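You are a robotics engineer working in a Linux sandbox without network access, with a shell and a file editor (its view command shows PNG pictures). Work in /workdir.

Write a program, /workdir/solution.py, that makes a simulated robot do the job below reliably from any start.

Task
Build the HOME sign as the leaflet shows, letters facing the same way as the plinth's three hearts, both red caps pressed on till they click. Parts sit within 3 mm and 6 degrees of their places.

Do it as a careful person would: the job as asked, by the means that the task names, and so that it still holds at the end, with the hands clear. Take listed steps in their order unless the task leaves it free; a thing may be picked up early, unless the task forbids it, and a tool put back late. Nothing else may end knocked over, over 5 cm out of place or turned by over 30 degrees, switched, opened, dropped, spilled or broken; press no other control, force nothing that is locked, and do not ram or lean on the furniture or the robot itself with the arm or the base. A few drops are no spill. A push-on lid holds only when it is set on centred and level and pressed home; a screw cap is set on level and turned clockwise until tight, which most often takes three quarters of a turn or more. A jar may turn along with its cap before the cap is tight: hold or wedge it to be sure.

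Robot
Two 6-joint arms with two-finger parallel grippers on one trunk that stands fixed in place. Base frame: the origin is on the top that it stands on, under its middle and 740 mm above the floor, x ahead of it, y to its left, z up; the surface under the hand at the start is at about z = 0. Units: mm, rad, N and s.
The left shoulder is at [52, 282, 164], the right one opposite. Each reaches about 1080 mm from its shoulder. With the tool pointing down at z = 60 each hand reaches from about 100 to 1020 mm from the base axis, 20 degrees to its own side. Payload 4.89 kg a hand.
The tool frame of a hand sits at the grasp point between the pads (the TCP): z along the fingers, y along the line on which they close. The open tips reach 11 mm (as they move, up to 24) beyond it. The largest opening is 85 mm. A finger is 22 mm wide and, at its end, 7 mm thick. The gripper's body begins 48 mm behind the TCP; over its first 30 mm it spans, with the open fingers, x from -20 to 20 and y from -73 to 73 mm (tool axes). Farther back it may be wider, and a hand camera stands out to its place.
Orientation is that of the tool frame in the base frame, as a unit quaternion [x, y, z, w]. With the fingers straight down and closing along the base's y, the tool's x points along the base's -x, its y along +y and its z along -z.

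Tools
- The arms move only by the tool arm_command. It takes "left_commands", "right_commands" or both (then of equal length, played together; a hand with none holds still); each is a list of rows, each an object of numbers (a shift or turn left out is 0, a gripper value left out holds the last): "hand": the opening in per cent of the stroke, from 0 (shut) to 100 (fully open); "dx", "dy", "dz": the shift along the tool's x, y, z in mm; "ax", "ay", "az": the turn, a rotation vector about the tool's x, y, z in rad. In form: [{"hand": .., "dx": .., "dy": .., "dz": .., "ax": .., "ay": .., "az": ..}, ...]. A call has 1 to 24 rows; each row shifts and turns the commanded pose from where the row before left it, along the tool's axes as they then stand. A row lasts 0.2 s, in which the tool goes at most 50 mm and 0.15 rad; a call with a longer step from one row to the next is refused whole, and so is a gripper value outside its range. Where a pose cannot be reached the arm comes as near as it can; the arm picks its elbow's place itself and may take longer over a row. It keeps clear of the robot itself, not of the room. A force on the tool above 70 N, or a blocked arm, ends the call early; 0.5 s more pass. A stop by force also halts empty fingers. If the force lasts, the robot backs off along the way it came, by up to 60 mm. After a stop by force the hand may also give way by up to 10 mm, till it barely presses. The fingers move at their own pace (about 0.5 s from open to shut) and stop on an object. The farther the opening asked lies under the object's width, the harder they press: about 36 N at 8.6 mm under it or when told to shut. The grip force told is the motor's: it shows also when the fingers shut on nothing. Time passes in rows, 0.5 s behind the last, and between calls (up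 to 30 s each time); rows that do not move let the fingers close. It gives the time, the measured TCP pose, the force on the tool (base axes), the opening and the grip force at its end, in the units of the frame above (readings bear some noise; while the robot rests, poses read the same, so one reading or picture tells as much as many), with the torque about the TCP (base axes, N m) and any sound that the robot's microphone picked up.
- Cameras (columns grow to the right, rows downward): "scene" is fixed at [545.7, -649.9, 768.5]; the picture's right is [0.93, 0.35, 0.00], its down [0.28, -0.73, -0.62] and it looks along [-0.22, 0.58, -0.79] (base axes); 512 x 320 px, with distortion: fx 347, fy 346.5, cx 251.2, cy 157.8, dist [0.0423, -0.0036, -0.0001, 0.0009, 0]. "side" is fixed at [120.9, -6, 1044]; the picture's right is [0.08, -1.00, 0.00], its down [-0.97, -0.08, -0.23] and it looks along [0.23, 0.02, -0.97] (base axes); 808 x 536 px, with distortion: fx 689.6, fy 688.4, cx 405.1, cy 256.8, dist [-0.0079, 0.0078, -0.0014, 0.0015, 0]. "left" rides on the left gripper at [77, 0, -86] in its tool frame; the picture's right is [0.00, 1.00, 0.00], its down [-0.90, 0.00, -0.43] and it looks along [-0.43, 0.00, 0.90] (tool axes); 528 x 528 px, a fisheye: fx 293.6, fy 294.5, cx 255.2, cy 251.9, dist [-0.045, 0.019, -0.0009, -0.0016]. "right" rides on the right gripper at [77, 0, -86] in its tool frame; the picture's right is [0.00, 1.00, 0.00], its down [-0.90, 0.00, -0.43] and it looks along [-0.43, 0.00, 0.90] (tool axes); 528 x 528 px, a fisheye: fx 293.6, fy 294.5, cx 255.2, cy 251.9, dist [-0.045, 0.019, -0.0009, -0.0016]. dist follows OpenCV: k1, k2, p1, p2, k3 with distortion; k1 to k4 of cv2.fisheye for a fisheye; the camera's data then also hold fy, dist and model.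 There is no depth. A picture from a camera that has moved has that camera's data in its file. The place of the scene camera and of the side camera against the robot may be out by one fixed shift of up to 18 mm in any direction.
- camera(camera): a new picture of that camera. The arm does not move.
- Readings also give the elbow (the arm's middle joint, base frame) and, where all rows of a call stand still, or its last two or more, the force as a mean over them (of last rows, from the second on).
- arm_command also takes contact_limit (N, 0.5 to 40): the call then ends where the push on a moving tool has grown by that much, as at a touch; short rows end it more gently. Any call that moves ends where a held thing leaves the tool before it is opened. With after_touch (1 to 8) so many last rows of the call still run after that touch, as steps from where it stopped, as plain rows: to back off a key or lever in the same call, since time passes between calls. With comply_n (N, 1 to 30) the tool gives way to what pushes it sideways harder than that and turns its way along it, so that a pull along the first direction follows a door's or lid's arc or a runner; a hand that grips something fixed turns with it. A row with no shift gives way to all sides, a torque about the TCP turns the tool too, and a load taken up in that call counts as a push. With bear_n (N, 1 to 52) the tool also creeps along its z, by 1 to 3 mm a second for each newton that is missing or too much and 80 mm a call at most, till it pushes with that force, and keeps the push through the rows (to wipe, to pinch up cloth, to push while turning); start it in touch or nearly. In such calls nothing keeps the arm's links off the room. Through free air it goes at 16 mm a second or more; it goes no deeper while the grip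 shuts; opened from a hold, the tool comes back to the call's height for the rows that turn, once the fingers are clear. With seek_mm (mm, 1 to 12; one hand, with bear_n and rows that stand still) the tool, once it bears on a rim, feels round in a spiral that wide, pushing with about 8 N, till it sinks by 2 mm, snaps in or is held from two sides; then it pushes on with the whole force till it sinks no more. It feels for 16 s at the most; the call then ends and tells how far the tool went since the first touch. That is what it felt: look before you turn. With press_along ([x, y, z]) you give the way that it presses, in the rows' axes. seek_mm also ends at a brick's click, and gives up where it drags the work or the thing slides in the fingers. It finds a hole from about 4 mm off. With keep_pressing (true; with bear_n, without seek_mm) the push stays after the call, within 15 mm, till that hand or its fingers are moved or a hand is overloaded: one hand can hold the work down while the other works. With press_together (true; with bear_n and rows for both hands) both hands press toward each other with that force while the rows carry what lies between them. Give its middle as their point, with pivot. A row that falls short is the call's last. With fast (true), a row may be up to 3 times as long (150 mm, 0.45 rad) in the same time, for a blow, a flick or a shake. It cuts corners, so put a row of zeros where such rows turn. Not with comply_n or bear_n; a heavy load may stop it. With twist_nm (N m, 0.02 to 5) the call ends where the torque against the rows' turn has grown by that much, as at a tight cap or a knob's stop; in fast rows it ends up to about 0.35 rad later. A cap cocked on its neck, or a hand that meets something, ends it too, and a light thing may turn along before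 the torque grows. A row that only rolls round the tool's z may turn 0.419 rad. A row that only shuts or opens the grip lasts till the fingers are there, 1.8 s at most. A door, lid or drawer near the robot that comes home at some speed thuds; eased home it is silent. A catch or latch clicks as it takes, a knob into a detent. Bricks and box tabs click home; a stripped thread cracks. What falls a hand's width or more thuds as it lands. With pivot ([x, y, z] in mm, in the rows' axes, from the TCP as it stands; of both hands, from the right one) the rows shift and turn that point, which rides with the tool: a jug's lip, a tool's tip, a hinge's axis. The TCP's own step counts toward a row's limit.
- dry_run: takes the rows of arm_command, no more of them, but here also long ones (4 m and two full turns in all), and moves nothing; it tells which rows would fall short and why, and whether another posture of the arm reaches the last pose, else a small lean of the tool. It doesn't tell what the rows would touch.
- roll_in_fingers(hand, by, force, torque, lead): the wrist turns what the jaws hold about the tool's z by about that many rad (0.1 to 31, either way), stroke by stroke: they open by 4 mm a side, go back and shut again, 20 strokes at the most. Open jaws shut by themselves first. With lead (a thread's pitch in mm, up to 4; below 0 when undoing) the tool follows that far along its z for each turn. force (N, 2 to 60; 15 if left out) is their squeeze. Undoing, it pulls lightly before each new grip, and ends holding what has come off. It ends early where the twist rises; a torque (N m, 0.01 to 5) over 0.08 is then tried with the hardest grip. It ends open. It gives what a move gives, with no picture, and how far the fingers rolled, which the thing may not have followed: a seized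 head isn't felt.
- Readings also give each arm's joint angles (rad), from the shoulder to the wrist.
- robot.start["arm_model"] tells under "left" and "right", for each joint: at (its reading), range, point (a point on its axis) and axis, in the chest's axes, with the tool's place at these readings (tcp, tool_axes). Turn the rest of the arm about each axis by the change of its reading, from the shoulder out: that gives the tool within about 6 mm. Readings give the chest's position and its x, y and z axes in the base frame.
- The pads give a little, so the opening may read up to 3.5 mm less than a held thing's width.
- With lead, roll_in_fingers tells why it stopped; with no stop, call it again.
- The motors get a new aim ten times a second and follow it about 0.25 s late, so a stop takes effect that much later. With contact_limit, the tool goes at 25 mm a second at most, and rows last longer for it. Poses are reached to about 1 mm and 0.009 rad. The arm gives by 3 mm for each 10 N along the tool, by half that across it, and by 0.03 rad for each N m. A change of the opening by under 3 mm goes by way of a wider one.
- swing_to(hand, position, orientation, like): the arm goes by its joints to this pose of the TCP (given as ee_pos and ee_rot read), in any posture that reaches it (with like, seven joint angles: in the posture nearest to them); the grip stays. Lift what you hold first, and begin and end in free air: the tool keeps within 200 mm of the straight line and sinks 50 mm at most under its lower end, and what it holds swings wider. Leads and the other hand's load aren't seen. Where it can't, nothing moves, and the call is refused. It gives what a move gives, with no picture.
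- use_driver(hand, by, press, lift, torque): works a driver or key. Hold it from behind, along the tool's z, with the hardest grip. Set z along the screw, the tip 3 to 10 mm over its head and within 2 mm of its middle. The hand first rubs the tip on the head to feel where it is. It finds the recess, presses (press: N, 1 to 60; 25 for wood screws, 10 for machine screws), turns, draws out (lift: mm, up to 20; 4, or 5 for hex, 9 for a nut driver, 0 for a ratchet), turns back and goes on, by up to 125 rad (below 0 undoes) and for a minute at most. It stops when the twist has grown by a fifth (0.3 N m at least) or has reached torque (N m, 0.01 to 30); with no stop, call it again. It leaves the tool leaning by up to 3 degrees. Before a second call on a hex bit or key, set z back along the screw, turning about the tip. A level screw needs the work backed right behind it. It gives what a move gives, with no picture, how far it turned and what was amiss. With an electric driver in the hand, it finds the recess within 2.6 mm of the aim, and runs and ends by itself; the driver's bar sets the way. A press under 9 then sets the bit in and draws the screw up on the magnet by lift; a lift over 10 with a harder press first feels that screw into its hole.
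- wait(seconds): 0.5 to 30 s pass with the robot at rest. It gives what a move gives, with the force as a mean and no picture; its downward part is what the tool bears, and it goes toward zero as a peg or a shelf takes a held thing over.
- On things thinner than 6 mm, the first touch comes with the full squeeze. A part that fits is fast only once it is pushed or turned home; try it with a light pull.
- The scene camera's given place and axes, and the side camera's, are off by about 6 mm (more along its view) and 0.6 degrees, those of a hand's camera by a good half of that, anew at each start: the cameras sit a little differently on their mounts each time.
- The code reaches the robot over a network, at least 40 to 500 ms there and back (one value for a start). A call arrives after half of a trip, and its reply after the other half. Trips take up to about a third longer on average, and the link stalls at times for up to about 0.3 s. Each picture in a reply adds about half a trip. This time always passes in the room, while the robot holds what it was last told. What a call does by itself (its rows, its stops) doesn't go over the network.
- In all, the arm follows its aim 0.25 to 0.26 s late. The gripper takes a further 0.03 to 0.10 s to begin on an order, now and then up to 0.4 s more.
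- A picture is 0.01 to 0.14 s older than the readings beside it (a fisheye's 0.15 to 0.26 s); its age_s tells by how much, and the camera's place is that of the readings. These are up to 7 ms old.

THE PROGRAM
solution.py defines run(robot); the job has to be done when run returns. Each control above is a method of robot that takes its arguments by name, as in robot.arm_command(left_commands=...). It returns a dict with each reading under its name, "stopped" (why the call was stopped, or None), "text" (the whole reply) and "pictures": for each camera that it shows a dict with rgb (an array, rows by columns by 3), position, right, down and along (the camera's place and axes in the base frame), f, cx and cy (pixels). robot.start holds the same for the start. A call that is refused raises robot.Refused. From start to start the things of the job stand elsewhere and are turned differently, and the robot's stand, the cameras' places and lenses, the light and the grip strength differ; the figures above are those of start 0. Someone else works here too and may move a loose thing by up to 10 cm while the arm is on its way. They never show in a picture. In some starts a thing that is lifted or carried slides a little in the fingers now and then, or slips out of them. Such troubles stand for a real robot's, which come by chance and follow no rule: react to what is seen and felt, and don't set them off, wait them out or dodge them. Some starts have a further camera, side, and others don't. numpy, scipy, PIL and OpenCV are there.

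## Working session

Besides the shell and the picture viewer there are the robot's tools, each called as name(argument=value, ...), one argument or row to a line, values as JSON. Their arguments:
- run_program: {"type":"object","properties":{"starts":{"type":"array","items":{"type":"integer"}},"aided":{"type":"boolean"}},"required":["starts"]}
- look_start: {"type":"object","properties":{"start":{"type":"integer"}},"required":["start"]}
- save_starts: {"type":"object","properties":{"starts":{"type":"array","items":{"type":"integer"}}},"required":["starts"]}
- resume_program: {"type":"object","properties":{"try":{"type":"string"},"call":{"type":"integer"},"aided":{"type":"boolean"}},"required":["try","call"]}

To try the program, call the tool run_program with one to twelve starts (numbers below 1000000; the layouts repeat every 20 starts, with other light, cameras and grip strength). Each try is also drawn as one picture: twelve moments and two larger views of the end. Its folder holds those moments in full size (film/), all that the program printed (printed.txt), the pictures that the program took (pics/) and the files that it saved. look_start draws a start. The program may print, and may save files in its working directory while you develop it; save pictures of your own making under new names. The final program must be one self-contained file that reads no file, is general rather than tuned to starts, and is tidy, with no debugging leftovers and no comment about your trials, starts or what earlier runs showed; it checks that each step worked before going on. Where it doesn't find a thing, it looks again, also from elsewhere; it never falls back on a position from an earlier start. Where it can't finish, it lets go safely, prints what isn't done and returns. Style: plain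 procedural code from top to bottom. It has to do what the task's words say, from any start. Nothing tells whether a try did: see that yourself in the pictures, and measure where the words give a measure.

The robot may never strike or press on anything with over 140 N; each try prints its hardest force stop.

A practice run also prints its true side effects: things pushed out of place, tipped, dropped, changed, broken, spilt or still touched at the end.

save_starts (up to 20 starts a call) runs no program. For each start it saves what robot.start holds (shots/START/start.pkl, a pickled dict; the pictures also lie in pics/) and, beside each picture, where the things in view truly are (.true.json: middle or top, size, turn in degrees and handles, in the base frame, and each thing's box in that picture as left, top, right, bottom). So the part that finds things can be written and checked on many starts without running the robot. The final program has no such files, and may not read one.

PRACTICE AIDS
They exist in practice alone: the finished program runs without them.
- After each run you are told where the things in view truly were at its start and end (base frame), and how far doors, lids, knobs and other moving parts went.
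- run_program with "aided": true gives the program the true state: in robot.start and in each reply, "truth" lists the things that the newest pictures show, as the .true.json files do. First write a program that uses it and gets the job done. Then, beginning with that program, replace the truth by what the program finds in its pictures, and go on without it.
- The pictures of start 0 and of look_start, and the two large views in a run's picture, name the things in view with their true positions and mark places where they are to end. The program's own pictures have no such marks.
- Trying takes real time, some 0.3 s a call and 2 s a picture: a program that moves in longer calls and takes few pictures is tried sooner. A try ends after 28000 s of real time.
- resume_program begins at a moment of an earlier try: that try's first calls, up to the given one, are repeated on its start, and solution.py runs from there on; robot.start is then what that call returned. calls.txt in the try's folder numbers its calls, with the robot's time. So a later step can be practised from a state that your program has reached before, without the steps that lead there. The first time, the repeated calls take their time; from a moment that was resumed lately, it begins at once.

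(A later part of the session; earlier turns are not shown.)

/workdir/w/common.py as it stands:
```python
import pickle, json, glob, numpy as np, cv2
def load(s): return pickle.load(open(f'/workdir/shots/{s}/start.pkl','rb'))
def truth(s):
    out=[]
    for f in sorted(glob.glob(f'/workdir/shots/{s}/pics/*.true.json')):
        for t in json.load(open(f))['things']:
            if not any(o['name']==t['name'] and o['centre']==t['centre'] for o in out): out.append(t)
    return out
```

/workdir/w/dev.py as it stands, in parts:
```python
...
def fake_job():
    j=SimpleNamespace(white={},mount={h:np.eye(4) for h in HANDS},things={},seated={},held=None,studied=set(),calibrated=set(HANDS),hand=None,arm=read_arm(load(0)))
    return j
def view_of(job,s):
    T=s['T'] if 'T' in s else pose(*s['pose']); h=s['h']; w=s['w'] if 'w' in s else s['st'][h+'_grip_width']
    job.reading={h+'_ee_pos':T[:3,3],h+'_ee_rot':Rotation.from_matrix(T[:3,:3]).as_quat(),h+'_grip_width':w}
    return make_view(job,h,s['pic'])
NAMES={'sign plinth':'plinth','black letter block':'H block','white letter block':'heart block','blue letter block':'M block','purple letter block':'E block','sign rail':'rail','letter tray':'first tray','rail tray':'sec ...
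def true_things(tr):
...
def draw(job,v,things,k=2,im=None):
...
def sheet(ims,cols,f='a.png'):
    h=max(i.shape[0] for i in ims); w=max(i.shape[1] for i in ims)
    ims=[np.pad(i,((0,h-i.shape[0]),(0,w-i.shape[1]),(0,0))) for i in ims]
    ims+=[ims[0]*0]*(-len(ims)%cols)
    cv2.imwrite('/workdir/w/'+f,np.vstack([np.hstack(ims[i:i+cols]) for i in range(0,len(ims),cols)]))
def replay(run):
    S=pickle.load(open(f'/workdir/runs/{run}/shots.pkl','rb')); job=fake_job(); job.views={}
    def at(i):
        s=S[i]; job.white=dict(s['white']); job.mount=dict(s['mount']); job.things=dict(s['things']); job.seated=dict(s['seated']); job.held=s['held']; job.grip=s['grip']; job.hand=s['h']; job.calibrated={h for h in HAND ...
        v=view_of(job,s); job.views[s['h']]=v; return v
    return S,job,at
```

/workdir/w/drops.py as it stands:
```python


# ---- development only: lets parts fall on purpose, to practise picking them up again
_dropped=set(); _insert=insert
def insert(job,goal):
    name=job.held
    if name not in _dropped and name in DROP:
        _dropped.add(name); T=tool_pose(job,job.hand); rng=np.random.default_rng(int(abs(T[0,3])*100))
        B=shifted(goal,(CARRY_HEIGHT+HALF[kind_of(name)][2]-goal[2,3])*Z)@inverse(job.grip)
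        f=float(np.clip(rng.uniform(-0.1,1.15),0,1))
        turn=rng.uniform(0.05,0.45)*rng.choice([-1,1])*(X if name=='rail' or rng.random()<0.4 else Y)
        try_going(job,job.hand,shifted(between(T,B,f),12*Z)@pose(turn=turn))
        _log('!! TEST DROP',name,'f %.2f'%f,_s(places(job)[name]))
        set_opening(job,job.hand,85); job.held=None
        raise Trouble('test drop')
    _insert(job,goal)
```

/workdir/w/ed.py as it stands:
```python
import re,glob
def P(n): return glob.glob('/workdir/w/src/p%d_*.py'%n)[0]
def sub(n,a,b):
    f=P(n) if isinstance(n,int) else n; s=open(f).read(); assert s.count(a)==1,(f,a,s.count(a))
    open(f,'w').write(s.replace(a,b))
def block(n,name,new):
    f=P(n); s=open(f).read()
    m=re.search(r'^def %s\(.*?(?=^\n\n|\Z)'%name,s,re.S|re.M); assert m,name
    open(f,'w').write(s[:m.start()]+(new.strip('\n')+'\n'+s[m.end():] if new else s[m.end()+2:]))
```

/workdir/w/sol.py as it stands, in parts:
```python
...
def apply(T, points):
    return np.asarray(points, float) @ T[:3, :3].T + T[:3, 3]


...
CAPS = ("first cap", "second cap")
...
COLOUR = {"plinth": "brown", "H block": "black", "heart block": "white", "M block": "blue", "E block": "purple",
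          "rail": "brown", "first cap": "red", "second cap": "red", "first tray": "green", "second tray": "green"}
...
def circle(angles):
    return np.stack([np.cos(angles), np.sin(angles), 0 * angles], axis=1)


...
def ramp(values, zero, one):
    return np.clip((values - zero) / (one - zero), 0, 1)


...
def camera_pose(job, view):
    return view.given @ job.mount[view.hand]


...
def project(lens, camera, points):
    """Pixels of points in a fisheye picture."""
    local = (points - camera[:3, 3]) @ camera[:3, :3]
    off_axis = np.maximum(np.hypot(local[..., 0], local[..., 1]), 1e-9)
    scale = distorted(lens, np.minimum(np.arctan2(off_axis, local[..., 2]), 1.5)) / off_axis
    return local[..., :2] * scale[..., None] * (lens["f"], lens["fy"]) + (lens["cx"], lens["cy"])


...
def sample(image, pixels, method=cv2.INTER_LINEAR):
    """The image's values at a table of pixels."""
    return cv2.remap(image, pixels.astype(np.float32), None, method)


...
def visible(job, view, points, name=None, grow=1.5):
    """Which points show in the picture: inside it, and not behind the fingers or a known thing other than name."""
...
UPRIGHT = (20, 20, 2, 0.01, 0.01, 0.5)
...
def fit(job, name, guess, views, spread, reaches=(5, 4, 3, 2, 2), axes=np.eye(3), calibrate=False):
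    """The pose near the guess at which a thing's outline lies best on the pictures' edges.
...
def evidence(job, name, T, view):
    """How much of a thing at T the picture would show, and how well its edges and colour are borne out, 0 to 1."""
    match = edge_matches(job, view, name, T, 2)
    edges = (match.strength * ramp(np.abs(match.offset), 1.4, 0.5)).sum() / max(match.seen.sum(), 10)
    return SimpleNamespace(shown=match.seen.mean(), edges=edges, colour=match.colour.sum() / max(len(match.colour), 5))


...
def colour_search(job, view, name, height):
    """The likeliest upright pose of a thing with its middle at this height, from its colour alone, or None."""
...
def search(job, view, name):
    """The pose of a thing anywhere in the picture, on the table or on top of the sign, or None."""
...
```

```bash
cd /workdir/w; cat > t13.py <<'EOF'
from dev import *
ims=[]
for a in sys.argv[2:]:
    run,i,name=a.split(':'); name={'h':'heart block','H':'H block','M':'M block','E':'E block','r':'rail','1':CAPS[0],'2':CAPS[1],'p':'plinth'}[name]
    S,job,at=replay(run); i=int(i); v=at(i); tr=true_things(S[i]['truth'])
    T=job.things.get(name)
    print(a,'known',None if T is None else (T[:3,3],evidence(job,name,T,v)),'true',tr[name][:3,3],evidence(job,name,tr[name],v))
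    im=draw(job,v,{name:T} if T is not None else {},k=1)
    c=cv2.cvtColor((255*v.colours[COLOUR[name]]).astype(np.uint8),cv2.COLOR_GRAY2BGR)
    ims+=[im,c]
sheet(ims,int(sys.argv[1]))
EOF
python3 t13.py 4 016_start78:33:h 016_start66:28:h 016_start63:31:h 016_start63:36:h 016_start74:27:H 016_start74:65:h
```

```text
016_start78:33:h known (array([200.68, -43.65,  23.29]), namespace(shown=np.float64(1.0), edges=np.float64(0.35247159920538657), colour=np.float32(0.0012019291))) true [200. -45.  22.] namespace(shown=np.float64(1.0), edges=np.float64(0.7955616643522786), colour=np.float32(-0.09245517))
016_start66:28:h known (array([190.36,  81.73,  22.75]), namespace(shown=np.float64(1.0), edges=np.float64(0.07951929677465779), colour=np.float32(-0.043588407))) true [137.  65.  22.] namespace(shown=np.float64(1.0), edges=np.float64(0.903209504214819), colour=np.float32(-0.13190268))
016_start63:31:h known None true [229. -20.  22.] namespace(shown=np.float64(0.8380281690140845), edges=np.float64(0.5309658935997916), colour=np.float32(0.6825525))
016_start63:36:h known None true [229. -20.  22.] namespace(shown=np.float64(1.0), edges=np.float64(0.5187823933687813), colour=np.float32(0.3649589))
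016_start74:27:H known (array([399.15,  -0.1 ,  21.8 ]), namespace(shown=np.float64(1.0), edges=np.float64(0.07134767215772939), colour=np.float32(0.0038070735))) true [355. -45.  22.] namespace(shown=np.float64(0.8943661971830986), edges=np.float64(0.7909758799514267), colour=np.float32(0.72787994))
016_start74:65:h known (array([ 403.16, -128.83,   21.43]), namespace(shown=np.float64(1.0), edges=np.float64(0.3970952181417427), colour=np.float32(-0.03229789))) true [ 404. -129.   22.] namespace(shown=np.float64(1.0), edges=np.float64(0.447683233642603), colour=np.float32(0.008073171))
```

View /workdir/w/a.png

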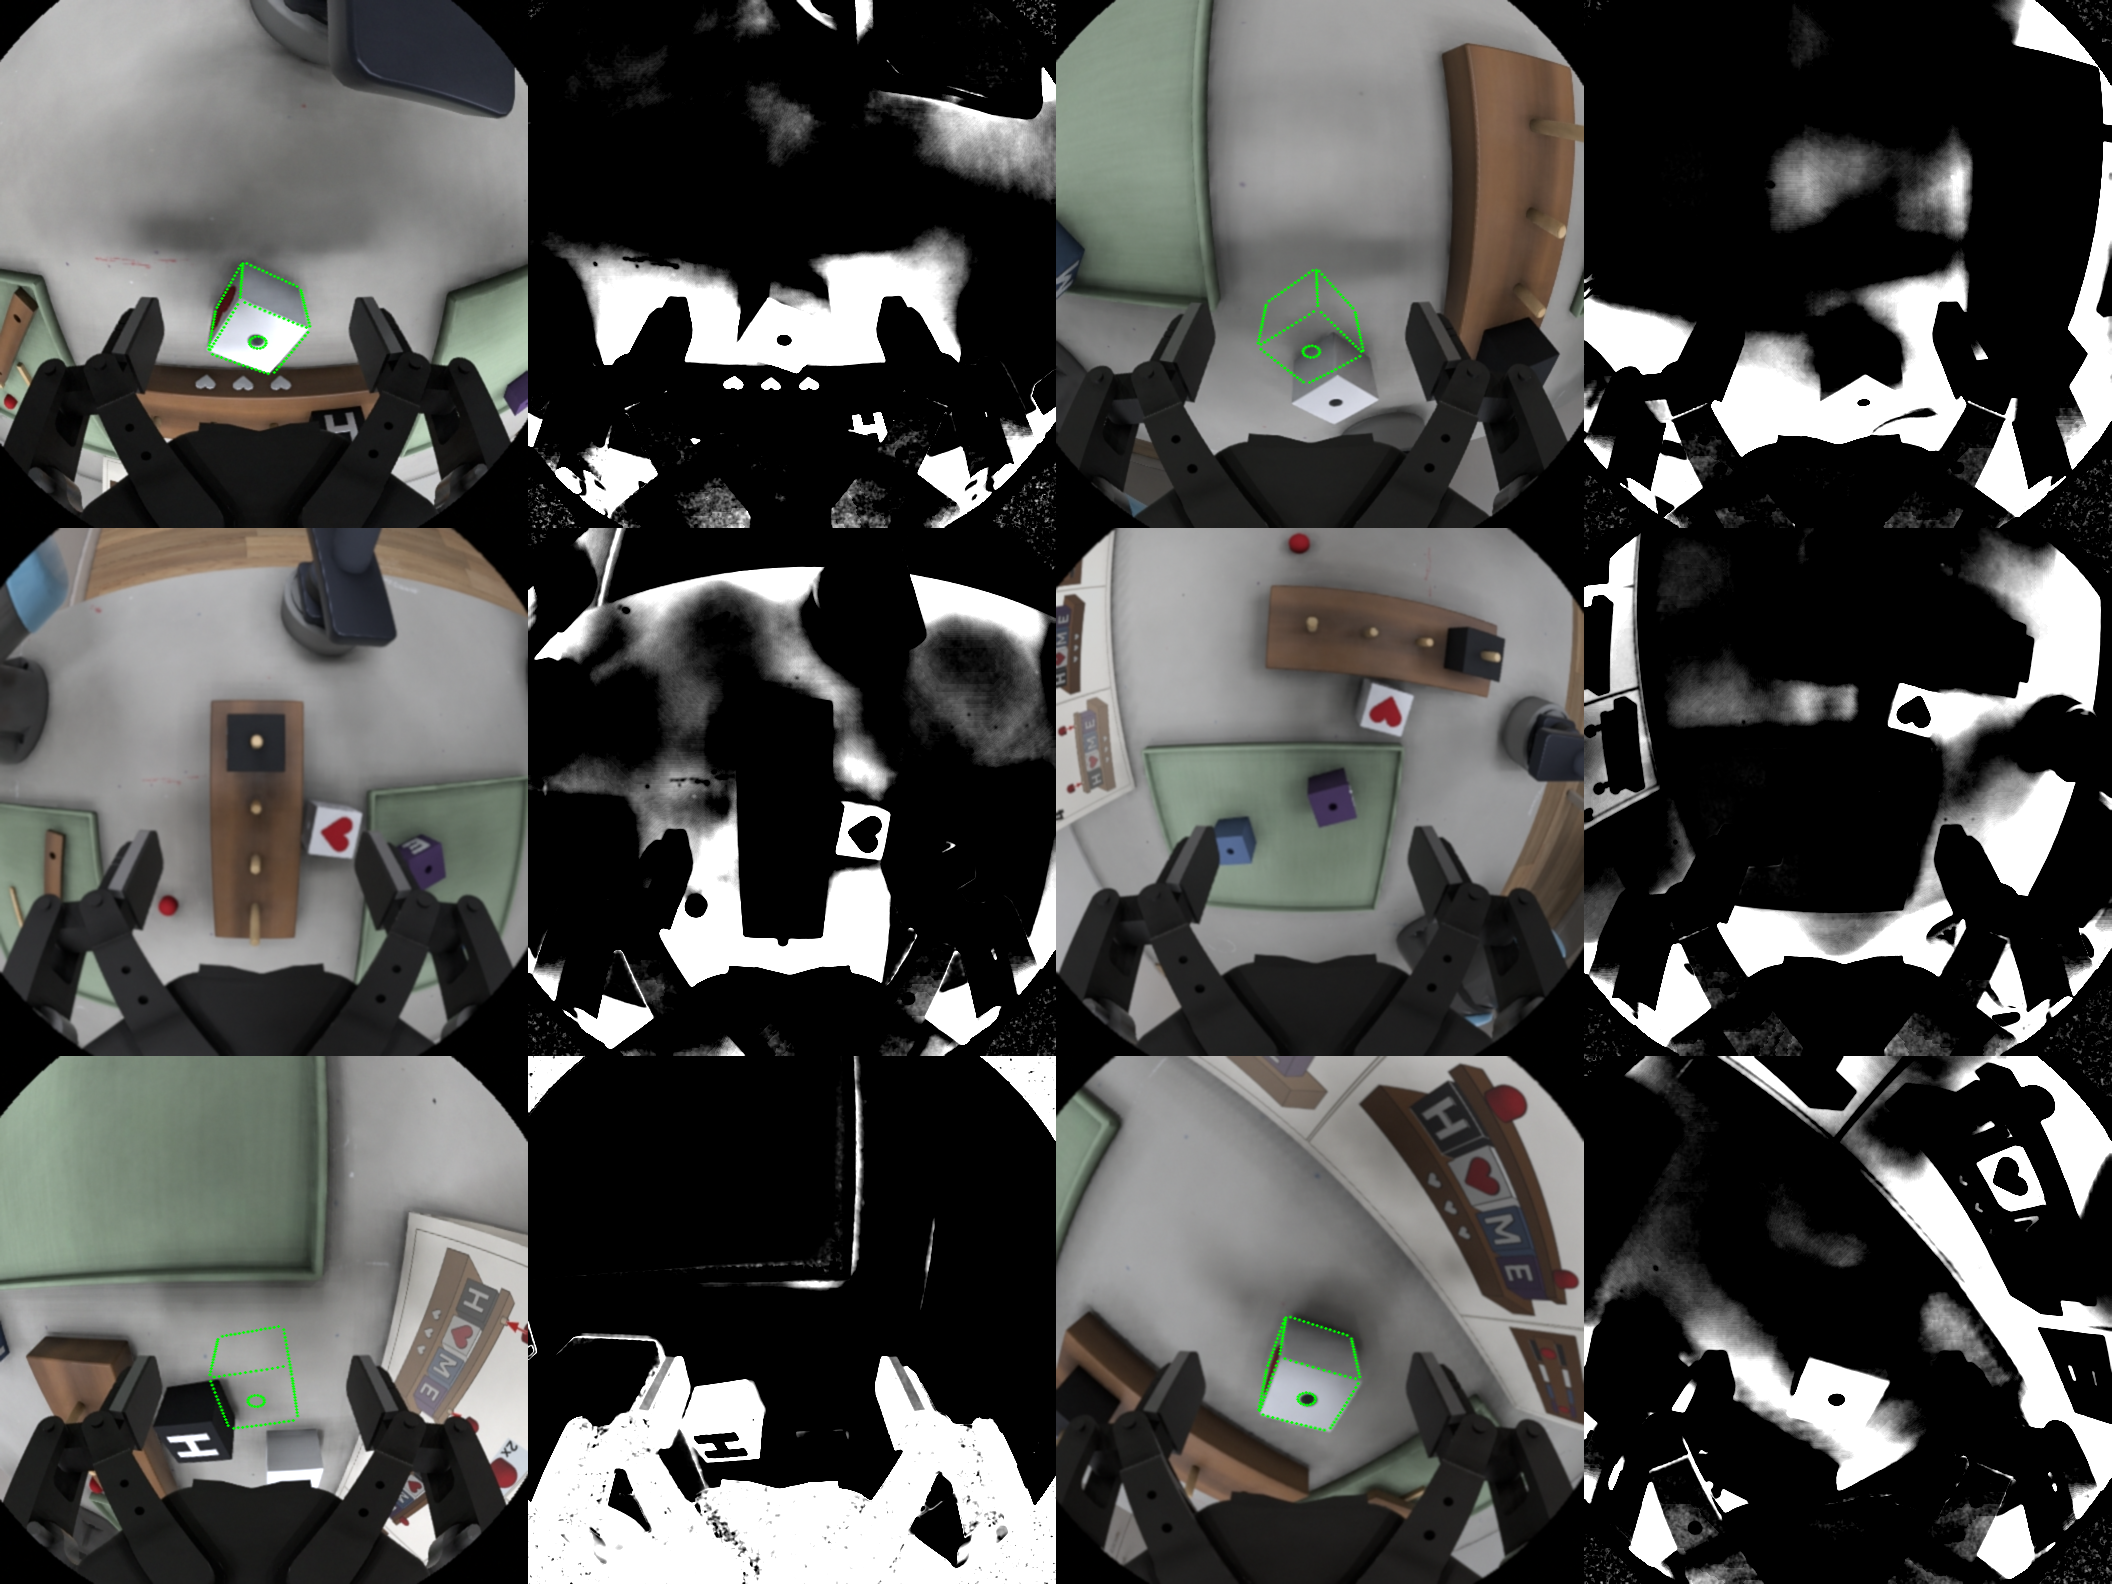

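```bash
cd /workdir/w; cat > bench_make.py <<'EOF'
from dev import *
import os
out=[]
rng=np.random.default_rng(0)
for d in sorted(glob.glob('/workdir/runs/01[2-9]_start*')+glob.glob('/workdir/runs/0[2-9]?_start*')):
    if not os.path.exists(d+'/shots.pkl'): continue
    run=d.split('/')[-1]; S,job,at=replay(run); last=None
    for i,s in enumerate(S):
        if not s['truth'] or abs(s['mount'][s['h']]-np.eye(4)).max()==0: continue
        t=[t for t in s['truth'] if t['name'].startswith('white')]
        if not t or s['held']=='heart block' or 'heart block' in s['seated']: continue
        v=at(i); T=true_things(s['truth'])['heart block']
        e=evidence(job,'heart block',T,v)
        if e.shown<0.85 or np.linalg.norm(T[:3,3]-v.given[:3,3])>1.7*(v.given[2,3]-22): continue
        key=(s['h'],tuple((s['T'][:3,3]/15).round()),tuple(T[:3,3].round()))
        if any(o[2]==key and o[0]==run for o in out): continue
        out.append((run,i,key,s,t[0]))
print(len(out)); pickle.dump(out,open('/tmp/white.pkl','wb'))
EOF
python3 bench_make.py; cat > t14.py <<'EOF'
from dev import *
import sol
D=pickle.load(open('/tmp/white.pkl','rb'))
job=fake_job(); job.views={}
def at(s):
    job.white=dict(s['white']); job.mount=dict(s['mount']); job.things=dict(s['things']); job.seated=dict(s['seated']); job.held=s['held']; job.grip=s['grip']; job.hand=s['h']
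    return view_of(job,s)
rows=[]
for run,i,key,s,t in D:
    v=at(s); T=true_things(s['truth'])['heart block']; cam=camera_pose(job,v)
    P=apply(T,np.array([(a,b,22) for a in(-12,12) for b in(-12,12)]))
    top=np.median(sample(v.rgb,project(v.lens,cam,P)[None])[0],0)
    R=T[:3,3]*(1,1,0)+55*circle(np.arange(24)*np.pi/12); R=R[visible(job,v,R)]
    ring=sample(v.rgb,project(v.lens,cam,R)[None])[0]; ring=ring[ring[:,1]>70]
    rows.append([*top,*np.median(ring,0),t['tilt'],T[2,3]])
rows=np.array(rows)
for nm,m in(('table',rows[:,7]<24),('tray',rows[:,7]>=24)):
    r=rows[m&(rows[:,6]<5)]; q=[0,2,10,50,90,100]
    print(nm,len(r),'top',np.percentile(r[:,1],q),'ring',np.percentile(r[:,4],q),'log ratio',np.percentile(np.log((r[:,1]+8)/(r[:,4]+8)),q),'top r',np.percentile(np.log(r[:,0]/r[:,1]),q),'top b',np.percentile(np.log(r[:,2]/r[:,1]),q),'ring b',np.percentile(np.log(r[:,5]/r[:,4]),q))
EOF
python3 t14.py
```

```text
316
table 105 top [135.96 154.05 168.28 224.27 260.89 282.2 ] ring [100.46 101.91 118.35 148.26 175.08 186.99] log ratio [0.14 0.17 0.29 0.39 0.48 0.55] top r [-0.02 -0.02 -0.02 -0.02 -0.01  0.01] top b [0.03 0.04 0.05 0.05 0.06 0.06] ring b [-0.02 -0.02 -0.01 -0.    0.    0.01]
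tray 138 top [119.37 146.7  171.81 205.05 239.13 277.37] ring [ 80.56  93.98 113.74 130.88 151.29 178.8 ] log ratio [0.17 0.22 0.32 0.43 0.51 0.8 ] top r [-0.07 -0.03 -0.02 -0.02 -0.01 -0.01] top b [0.01 0.02 0.04 0.05 0.06 0.07] ring b [-0.15 -0.14 -0.13 -0.12 -0.1   0.  ]
```

```bash
cd /workdir/w; cat > t15.py <<'EOF'
from dev import *
D=pickle.load(open('/tmp/white.pkl','rb'))
job=fake_job(); job.views={}
def at(s):
    job.white=dict(s['white']); job.mount=dict(s['mount']); job.things=dict(s['things']); job.seated=dict(s['seated']); job.held=s['held']; job.grip=s['grip']; job.hand=s['h']
    return view_of(job,s)
ok=0; bad=[]; cols=[]; eds=[]; wrong=0; ims=[]
for run,i,key,s,t in D:
    v=at(s); T=true_things(s['truth'])['heart block']; job.things.pop('heart block',None)
    F=search(job,v,'heart block')
    if F is not None and np.linalg.norm((F-T)[:3,3])<12:
        ok+=1; e=evidence(job,'heart block',F,v); cols.append(e.colour); eds.append(e.edges)
    else:
        G=fit(job,'heart block',T,[v],UPRIGHT); e=evidence(job,'heart block',G,v); wrong+=F is not None
        g=colour_search(job,v,'heart block',24.5)
        bad.append((run,i,t['tilt'],None if F is None else F[:3,3],'guess',None if g is None else (g-T)[:2,3],round(float(e.edges),2),round(float(e.colour),2)))
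        if len(ims)<16 and len(bad)%int(sys.argv[1])==0: ims+=[draw(job,v,{'heart block':G},k=1),cv2.cvtColor((255*v.colours['white']).astype(np.uint8),cv2.COLOR_GRAY2BGR)]
print(ok,len(D),'wrong',wrong,'colour',np.percentile(cols,[0,5,25,50]),'edges',np.percentile(eds,[0,5,25,50]))
for b in bad[:int(sys.argv[2])]: print(b)
if ims: sheet(ims,4)
EOF
python3 t15.py 1 0; cat > /tmp/e.py <<'EOF'
import sys; sys.path.insert(0,'/workdir/w')
from ed import *
block(3,'colour_maps','''
def colour_maps(rgb):
    """For each colour of the kit, how much each pixel looks like it, from 0 to 1."""
    logs = np.log(cv2.GaussianBlur(rgb, (0, 0), 0.6) + 8)
    red, blue, light = logs[..., 0] - logs[..., 1], logs[..., 2] - logs[..., 1], logs.max(2) - np.float32(np.log(158))
    cool = cv2.GaussianBlur(blue - red, (0, 0), 1.0)   # the white block is a little bluer than the table
    white = ramp(cool, 0.025, 0.05) * ramp(cool, 0.17, 0.12) * ramp(light, -0.65, -0.4) + ramp(light, 0.35, 0.45)
    return {"green": ramp(red, -0.03, -0.07) * ramp(blue, -0.02, -0.06),
            "brown": ramp(red, 0.04, 0.09) * ramp(blue, -0.01, -0.06) * ramp(red, 0.7, 0.5),
            "blue": ramp(red, -0.06, -0.12) * ramp(blue, 0.08, 0.14),
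            "purple": ramp(red, -0.06, 0.0) * ramp(blue, 0.16, 0.26) * ramp(red - blue, 0.15, 0.0),
            "red": ramp(red, 0.45, 0.75),
            "black": ramp(light, -0.5, -0.75) * ramp(np.abs(red), 0.17, 0.1) * ramp(np.abs(blue - 0.06), 0.2, 0.13),
            "white": np.minimum(1, white * ramp(np.abs(red), 0.09, 0.06) + 0.6 * ramp(red, 0.45, 0.75))}   # with its heart
''')
EOF
python3 /tmp/e.py; python3 t15.py 1 40
```

```text
266 316 wrong 2 colour [0.16 0.26 0.37 0.44] edges [0.7  0.75 0.84 0.89]
311 316 wrong 3 colour [0.35 0.41 0.57 0.71] edges [0.64 0.74 0.83 0.89]
('012_start46', 24, 0, array([ 226.02, -142.92,   29.4 ]), 'guess', array([  9.22, -35.13]), 0.99, 0.93)
('013_start50', 6, 0, array([335.66, 264.13,  13.9 ]), 'guess', array([2. , 6.6]), 0.69, 0.71)
('014_start50', 8, 0, array([332.68, 263.59,  13.07]), 'guess', array([-1.18,  5.03]), 0.69, 0.71)
('014_start52', 8, 0, None, 'guess', array([-15.  , -38.78]), 0.79, 0.56)
('016_start66', 35, 90, None, 'guess', array([ 0.35, -2.38]), 0.58, 0.68)
```

```bash
cd /workdir; sed -n 551,575p runs/016_start72/log.txt | cut -c1-220; echo ...; sed -n 642,700p runs/016_start72/log.txt | cut -c1-220; echo; sed -n 782,810p runs/016_start74/log.txt | cut -c1-220; tail -12 runs/016_start74/log.txt | cut -c1-200; echo; sed -n 408,470p runs/016_start66/log.txt | grep -v settle | cut -c1-200
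```

```text
!! TEST DROP first cap f 0.24 T(328.3 -292.4 156.5|y-144.7 t11.1)
   cmd right 1 {} stop:  pos [ 328.9 -289.4  172.1] F [ 0.2  0.2 -0.1] w 84.9 t 1337.9 heard: thud
> recover   @890
     cmd right 1 {} stop:  pos [ 330.1 -288.5  190.1] F [-0.5 -0.6 -0.3] w 84.9 t 1342.3
   picture 134 right T(330.1 -288.5 190.1|y-99.2 t11.1)
    stock: first cap new T(184.1 -399.7 13.1|y6.4 t0.0) err [-1.89 -0.71 -1.95] yaw 8.4 (true tilt 90)
> fetch  first cap  @895
  > study  first cap  @895
    > park  right  @895
     picture 135 left T(231.7 -368.0 58.2|y130.3 t0.3)
     picture 136 left T(243.0 -411.1 60.9|y-107.6 t0.4)
   studied first cap T(185.5 -399.5 15.8|y-2.6 t88.8) err [-0.53 -0.49  0.77] yaw -0.6 (true tilt 90) [0.99, 0.99]
     cmd left 1 {} stop:  pos [ 243.  -411.1   60.9] F [0.5 0.5 1. ] w 38.9 t 1392.9
  > park  left  @910
     cmd right 1 {} stop:  pos [ 345.7 -148.3  298.6] F [ 0.8  0.4 -0.3] w 37.9 t 1404.5
  > pick  first cap plan(right T(196.6 -399.6 33.6|y-3.4 t32.0) w22 gap8 grip[ 0.    0.   21.02]) {'chances': 0} @919
     picture 137 right T(223.5 -398.4 75.4|y-3.5 t32.2)
     settle 0.7 calls 1 from [13.9   1.94 21.03] to [-0.3  -0.16  1.33] mrad [4.36 0.25 0.82]
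       cmd right 7 {'contact_limit': 6} stop:  pos [ 195.6 -399.8   33.8] F [-0.2 -0.8 -0.2] w 37.9 t 1416.4
     settle 0.4 calls 2 from [-1.01  0.39  0.21] to [ 0.09 -0.11  0.21] mrad [4.36 0.25 0.82]
       cmd right 1 {} stop:  pos [ 196.8 -400.2   34.1] F [ 0.3 -0.1  0.2] w 20.8 t 1419.2
> put_down   @927
   picture 138 right T(412.2 -401.3 94.0|y-2.8 t32.2)
   settle 1.5 calls 1 from [ 0.87 -0.77 24.67] to [-0.83  0.33 -1.13] mrad [ 3.31  2.69 -0.28]
     cmd right 11 {'contact_limit': 4} stop: stopped in row 11 (right hand): TOUCH pos [ 411.2 -399.5   34. ] F [-0.3  1.   1.3] w 20.8 t 1440.3
...
!! TEST DROP second cap f 0.05 T(346.3 -129.3 157.2|y67.8 t17.4)
   cmd right 1 {} stop:  pos [ 350.9 -127.5  172.8] F [-0.1 -1.   0.2] w 85.0 t 1603.9 heard: thud
> recover   @1046
     cmd right 1 {} stop:  pos [ 350.3 -129.   190.5] F [-0.3  0.1  0.7] w 85.0 t 1608.3
   picture 153 right T(350.3 -129.0 190.5|y-68.6 t17.4)
    stock: second cap new T(298.1 -160.6 13.5|y-5.7 t0.0) err [ 1.07 -2.6   3.47] yaw -8.7 (true tilt 103)
> fetch  second cap  @1051
  > study  second cap  @1051
     picture 154 right T(313.6 -161.8 59.2|y0.3 t0.4)
     picture 155 right T(330.6 -110.3 60.8|y152.5 t0.2)
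   studied second cap T(297.2 -159.1 10.0|y171.7 t86.7) err [ 0.21 -1.1  -0.04] yaw 168.7 (true tilt 103) [0.85, 0.58]
     cmd right 1 {} stop:  pos [ 330.6 -110.3   60.8] F [-0.2  0.3  0.3] w 28.3 t 1655.6
  > pick  second cap plan(right T(316.0 -162.9 27.9|y174.5 t40.1) w22 gap3 grip[ 3.06  0.   26.09]) {'chances': 0} @1064
     picture 156 right T(348.6 -170.7 64.3|y174.5 t40.2)
     settle 0.7 calls 2 from [17.12 -4.85 17.6 ] to [ 0.42  0.55 -0.3 ] mrad [0.52 2.2  0.09]
       cmd right 7 {'contact_limit': 6} stop:  pos [ 315.8 -162.3   28.7] F [ 0.2 -0.1  0.3] w 28.3 t 1665.1
     settle 0.4 calls 6 from [-0.25  0.21  0.74] to [-0.45 -0.09  0.04] mrad [-2.02 -6.54  0.58]
       cmd right 1 {} stop:  pos [ 320.6 -162.7   33.9] F [ 8.9  0.2 18.4] w 0.7 t 1671.8
    !! TROUBLE the fingers did not get the second cap
> recover   @1076
     cmd right 14 {} stop: stopped in row 4 (right hand): the held thing left the tool pos [ 316.1 -162.2   41. ] F [-0.3 -0.5 -0.2] w 0.1 t 1675.1
  !! TROUBLE the right hand did not arrive: stopped in row 4 (right hand): the held thing left the tool; the commanded pose is now the measured one
> fetch  second cap  @1078
  > study  second cap  @1078
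     picture 157 right T(299.1 -166.0 83.5|y112.5 t17.2)
      stock: second cap from T(297.3 -158.7 10.0|y171.7 t86.7) T(288.8 -158.3 8.3|y-66.3 t82.6) err [ 0.76 -3.25 -1.68] yaw -89.3 (true tilt 129)
     picture 158 right T(321.9 -108.4 52.8|y-40.0 t0.3)
     picture 159 right T(345.3 -145.2 59.0|y-85.1 t0.2)
   studied second cap T(288.8 -156.4 11.6|y149.3 t54.7) err [ 0.79 -1.42  1.56] yaw 126.3 (true tilt 129) [0.91, 0.82]
     cmd right 1 {} stop:  pos [ 345.3 -145.2   59. ] F [ 0.  -0.1 -0.6] w 30.2 t 1728.7
  > pick  second cap plan(right T(296.5 -144.6 32.7|y-143.7 t26.0) w22 gap4 grip[ 3.65 -0.   25.15]) {'chances': 4} @1095
     picture 160 right T(307.1 -123.3 76.5|y-143.6 t26.1)
     settle 0.7 calls 2 from [ 5.75 11.31 21.81] to [ 0.65 -0.49  0.21] mrad [-0.92 -5.49  0.17]
       cmd right 7 {'contact_limit': 6} stop:  pos [ 295.  -144.5   33. ] F [-0.1  0.1  0.4] w 30.2 t 1738.4
     settle 0.4 calls 1 from [-1.44 -0.34  0.33] to [-0.14 -0.04  0.43] mrad [-0.92 -5.49  0.17]
       cmd right 1 {} stop:  pos [ 298.2 -142.5   38. ] F [ 1.5  3.2 13.6] w 10.5 t 1740.6
    !! TROUBLE the fingers did not get the second cap
> recover   @1102
     cmd right 13 {} stop: stopped in row 4 (right hand): the held thing left the tool pos [ 296.2 -143.8   51.8] F [ 0.9  0.2 -0.3] w 0.0 t 1743.9
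  !! TROUBLE the right hand did not arrive: stopped in row 4 (right hand): the held thing left the tool; the commanded pose is now the measured one
> fetch  second cap  @1104
  > study  second cap  @1104
     picture 161 right T(320.3 -106.9 59.3|y-40.1 t0.2)
     picture 162 right T(334.6 -192.3 56.3|y62.8 t0.3)
   studied second cap T(285.8 -159.4 10.3|y-122.8 t49.8) err [-0.21 -1.41  0.35] yaw -179.8 (true tilt 129) [0.97, 0.96]
  !! TROUBLE no hand gets a grip on the second cap
> recover   @1113
     cmd right 1 {} stop:  pos [ 333.8 -191.8  189.7] F [-0.1 -0.4  0.9] w 85.3 t 1807.1
   picture 163 right T(333.8 -191.8 189.7|y62.8 t0.3)
> fetch  second cap  @1118
  > study  second cap  @1118
     picture 164 right T(299.9 -159.5 54.5|y-0.3 t0.4)
     picture 165 right T(299.2 -159.4 57.2|y0.2 t0.1)
   studied second cap T(287.3 -159.4 12.3|y-120.1 t47.7) err [ 1.29 -1.35  2.26] yaw -177.1 (true tilt 129) [1.0, 1.0]
  !! TROUBLE no hand gets a grip on the second cap
> recover   @1127
     cmd right 1 {} stop:  pos [ 299.2 -159.4   57.2] F [-0.3  0.1  0.6] w 85.3 t 1865.3
     cmd right 1 {} stop:  pos [ 299.2 -160.2  191.1] F [-0.9 -0.4 -0.4] w 85.3 t 1869.0
   picture 166 right T(299.2 -160.2 191.1|y0.2 t0.1)

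!! TEST DROP first cap f 0.60 T(235.6 -103.8 156.5|y162.7 t5.7)
   cmd left 1 {} stop:  pos [ 234.3 -103.   172.6] F [-0.2  0.  -0.1] w 85.4 t 2002.8 heard: thud
> recover   @1181
     cmd left 1 {} stop:  pos [ 234.2 -103.1  190. ] F [ 0.3  0.5 -0.7] w 85.4 t 2007.5
   picture 188 left T(234.2 -103.1 190.1|y-32.2 t5.7)
    stock: first cap new T(129.4 -170.2 9.1|y-149.4 t79.8) err [-0.61 -0.18 -0.88] yaw 33.6 (true tilt 103)
> fetch  first cap  @1186
  > study  first cap  @1186
     picture 189 left T(141.2 -175.7 54.9|y-22.6 t0.2)
       dry: left hand would fall short: row 23, 24 (row 23: the arm would meet the other arm; short by 24.0 mm and 0.0 rad; no clear posture reaches the last pose from here; it does with the tool turned by [-0.26
     picture 190 left T(130.8 -158.2 56.2|y90.2 t0.4)
   studied first cap T(130.0 -170.4 10.1|y-149.4 t78.0) err [ 0.03 -0.37  0.1 ] yaw 33.6 (true tilt 103) [1.0, 0.99]
     cmd left 1 {} stop:  pos [ 130.8 -158.2   56.1] F [ 0.6  0.7 -0.4] w 37.9 t 2031.6
  > pick  first cap plan(left T(128.2 -160.5 31.4|y120.9 t25.2) w22 gap8 grip[ 0.   -0.   23.52]) {'chances': 0} @1199
     picture 191 left T(123.4 -139.1 76.5|y120.6 t25.1)
      stock: second cap from T(282.7 -515.9 12.3|y-7.9 t0.1) T(287.5 -521.6 12.4|y-5.9 t0.1) err [  5.47 -14.59  -2.6 ] yaw 154.1 (true tilt 0)
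     settle 0.7 calls 1 from [-3.02 11.27 22.93] to [-0.52  0.07 -0.47] mrad [-5.44  4.92 -0.83]
       cmd left 7 {'contact_limit': 6} stop:  pos [ 128.9 -160.8   32.3] F [-0.7  0.9 -0.4] w 37.9 t 2040.6
     settle 0.4 calls 3 from [ 0.57 -0.19  0.91] to [-0.23 -0.29 -0.09] mrad [ 4.58  1.62 -0.43]
       cmd left 1 {} stop:  pos [ 128.1 -160.8   31.3] F [-0.4 -0.1  0.3] w 21.2 t 2044.9
> put_down   @1208
  !! TROUBLE there is no free spot for the first cap
> recover   @1208
   picture 192 left T(128.0 -160.8 190.0|y120.9 t24.9)
> put_down   @1212
  !! TROUBLE there is no free spot for the first cap
> recover   @1212
   picture 193 left T(128.0 -160.8 190.0|y120.9 t24.9)
> put_down   @1216
> put_down   @1260
  !! TROUBLE there is no free spot for the first cap
> recover   @1260
   picture 205 left T(128.0 -160.8 190.0|y120.9 t24.9)
> put_down   @1264
  !! TROUBLE there is no free spot for the first cap
   cmd left 24 {'contact_limit': 4} stop:  pos [ 127.6 -160.5   93.8] F [ 0.2  0.1 -0.3] w 21.2 t 2142.1
   cmd left 24 {'contact_limit': 4} stop: stopped in row 18 (left hand): TOUCH pos [ 126.2 -160.4   31.5] F [-0.1  1.2  2.2] w 21.2 t 2146.3
> let_go   @1266
     cmd left 1 {} stop:  pos [ 126.8 -160.7   31.1] F [ 0.8  0.4 -0.2] w 31.2 t 2147.4
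     cmd left 1 {} stop:  pos [ 124.5 -147.2  109.9] F [0.8 0.6 0.1] w 84.6 t 2151.1
END calls 1271 pictures 206 real 1893 s robot t 2154.8

!! TEST DROP first cap f 0.46 T(229.9 -190.7 156.5|y130.0 t11.7)
   cmd left 1 {} stop:  pos [ 230.5 -193.9  172.5] F [ 0.2  0.  -0.7] w 84.8 t 948.2 heard: thud
> recover   @658
     cmd left 1 {} stop:  pos [ 231.  -194.   189.4] F [ 0.  -0.1  0.1] w 84.8 t 952.5
   picture 97 left T(231.0 -194.0 189.4|y99.5 t11.7)
    stock: first cap new T(233.2 -227.5 14.2|y4.5 t0.1) err [ 0.21 -3.5  -0.81] yaw 164.5 (true tilt 180)
> fetch  first cap  @663
  > study  first cap  @663
     picture 98 left T(232.8 -213.0 61.2|y90.0 t0.3)
     picture 99 left T(220.2 -232.9 65.7|y-157.3 t0.2)
   studied first cap T(233.1 -223.9 16.1|y-5.2 t1.4) err [0.08 0.1  1.08] yaw 154.8 (true tilt 180) [1.0, 1.0]
  > park  left  @671
     cmd right 1 {} stop:  pos [ 344.8 -151.2  299.3] F [-0.6 -0.1 -0.3] w 37.9 t 976.9
  > pick  first cap plan(right T(244.2 -224.5 33.9|y173.9 t32.0) w22 gap8 grip[ 0.   -0.   21.02]) {'chances': 0} @679
     picture 100 right T(270.6 -222.4 77.0|y174.2 t31.6)
       cmd right 7 {'contact_limit': 6} stop:  pos [ 244.3 -225.7   34.1] F [0.  0.8 0.1] w 37.9 t 987.5
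       cmd right 1 {} stop:  pos [ 243.8 -224.6   34.2] F [-0.4 -0.2 -0.6] w 21.6 t 989.4
> put_down   @689
   picture 101 right T(437.4 -130.2 93.1|y-96.0 t31.3)
     cmd right 11 {'contact_limit': 4} stop: stopped in row 11 (right hand): TOUCH pos [ 438.  -131.5   28.1] F [ 0.2 -0.3 -0.8] w 21.6 t 1005.2
  > let_go   @697
       cmd right 1 {} stop:  pos [ 438.  -131.5   28. ] F [-0.3 -0.9 -0.1] w 30.8 t 1006.1
       cmd right 1 {} stop:  pos [ 436.8 -148.8  110. ] F [-0.8 -0.3 -0.2] w 85.2 t 1009.6
   picture 102 right T(435.7 -148.9 190.6|y-96.0 t31.4)
    stock: first cap new T(440.8 -126.6 12.5|y-1.9 t0.0) err [-0.23 -1.59  2.49] yaw 0.1 (true tilt 90)
> fetch  first cap  @703
  > study  first cap  @703
     picture 103 right T(440.9 -139.3 59.2|y-90.0 t0.2)
     picture 104 right T(429.4 -120.5 57.8|y157.5 t0.3)
   studied first cap T(441.1 -124.7 10.6|y178.2 t89.9) err [0.13 0.34 0.64] yaw -179.8 (true tilt 90) [0.98, 1.0]
     cmd right 1 {} stop:  pos [ 429.4 -120.5   57.8] F [-1.2  0.4  0.5] w 37.7 t 1027.3
  > pick  first cap plan(right T(441.5 -113.5 28.5|y88.2 t32.0) w22 gap8 grip[ 0.    0.   21.02]) {'chances': 0} @715
     picture 105 right T(440.5 -89.0 71.4|y87.9 t31.8)
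       cmd right 7 {'contact_limit': 6} stop:  pos [ 442.8 -114.1   27.6] F [ 0.3 -0.7 -0.1] w 37.7 t 1037.4
       cmd right 1 {} stop:  pos [ 441.8 -114.1   28.5] F [ 0.2 -0.1  0.2] w 21.9 t 1039.3
> put_down   @723
   picture 106 right T(409.5 -118.5 93.0|y178.5 t31.4)
     cmd right 11 {'contact_limit': 4} stop: stopped in row 11 (right hand): TOUCH pos [ 410.6 -121.8   31.6] F [-0.2 -0.3 -0.3] w 21.9 t 1054.5
  > let_go   @731
       cmd right 1 {} stop:  pos [ 410.9 -121.3   31.5] F [-0.7 -0.4  0. ] w 30.8 t 1055.5
       cmd right 1 {} stop:  pos [ 427.7 -120.7  110.7] F [-0.2 -0.6 -0.1] w 84.7 t 1059.0
   picture 107 right T(426.6 -120.7 191.1|y178.5 t31.4)
    stock: first cap new T(405.2 -121.4 11.9|y-6.3 t0.0) err [0.17 0.57 1.92] yaw -163.3 (true tilt 0)
> fetch  first cap  @737
  > study  first cap  @737
     picture 108 right T(394.5 -118.3 56.5|y157.5 t0.2)
     picture 109 right T(403.2 -134.1 55.4|y-90.2 t0.3)
   studied first cap T(405.1 -121.3 10.3|y-64.4 t0.0) err [0.08 0.74 0.26] yaw 138.6 (true tilt 0) [1.0, 1.0]
     cmd right 1 {} stop:  pos [ 403.2 -134.1   55.3] F [0.  0.9 0.6] w 38.6 t 1075.6
  > pick  first cap plan(right T(405.1 -121.3 26.5|y-94.4 t0.0) w22 gap8 grip[ 0.    0.   16.22]) {'chances': 4} @749
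     picture 110 right T(405.9 -121.1 77.5|y-94.5 t0.2)
       cmd right 7 {'contact_limit': 6} stop:  pos [ 404.3 -121.3   26.5] F [-0.2  0.3 -0.7] w 38.6 t 1084.8
       cmd right 1 {} stop:  pos [ 405.3 -121.4   26.6] F [ 0.4  0.2 -0.1] w 20.7 t 1089.0
> insert  T(168.5 -62.6 101.2|y-67.3 t0.0)  @761
  > line_up  T(-78.0 0.0 82.3|y-75.0 t0.0)  @761
```

```bash
cd /workdir; ls; ls w; wc -l w/src/*; cat w/build.py
```

```text
pics
runs
shots
solution.py
start0
w
__pycache__
a.png
b.png
bench_make.py
build.py
collect.py
common.py
dev.py
drops.py
ed.py
meas.py
mv.py
o1.txt
o2.txt
probe.py
res.py
side0.png
side1.png
side2.png
side3.png
side4.png
sol.py
src
src_012
src_013
t1.py
t10.py
t11.py
t12.py
t13.py
t14.py
t15.py
t2.py
t3.py
t4.py
t5.py
t6.py
t7.py
t8.py
t9.py
tracing.py
   61 w/src/p0_head.py
  154 w/src/p1_motion.py
  212 w/src/p2_shapes.py
  105 w/src/p3_view.py
  294 w/src/p4_find.py
  260 w/src/p5_plan.py
  331 w/src/p6_skills.py
  154 w/src/p7_run.py
 1571 total
import glob,sys
src=''.join(open(f).read() for f in sorted(glob.glob('/workdir/w/src/p*.py')))
if 'final' not in sys.argv: src+=open('/workdir/w/tracing.py').read()
for a in sys.argv[1:]:
    if a.startswith('drop='): src+='\nDROP=%s\n'%a[5:]+open('/workdir/w/drops.py').read()
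    if a.startswith('extra='): src+='\n'+open('/workdir/w/'+a[6:]).read()
compile(src,'solution.py','exec')
open('/workdir/solution.py','w').write(src); print(len(src.split('\n')),'lines')
```

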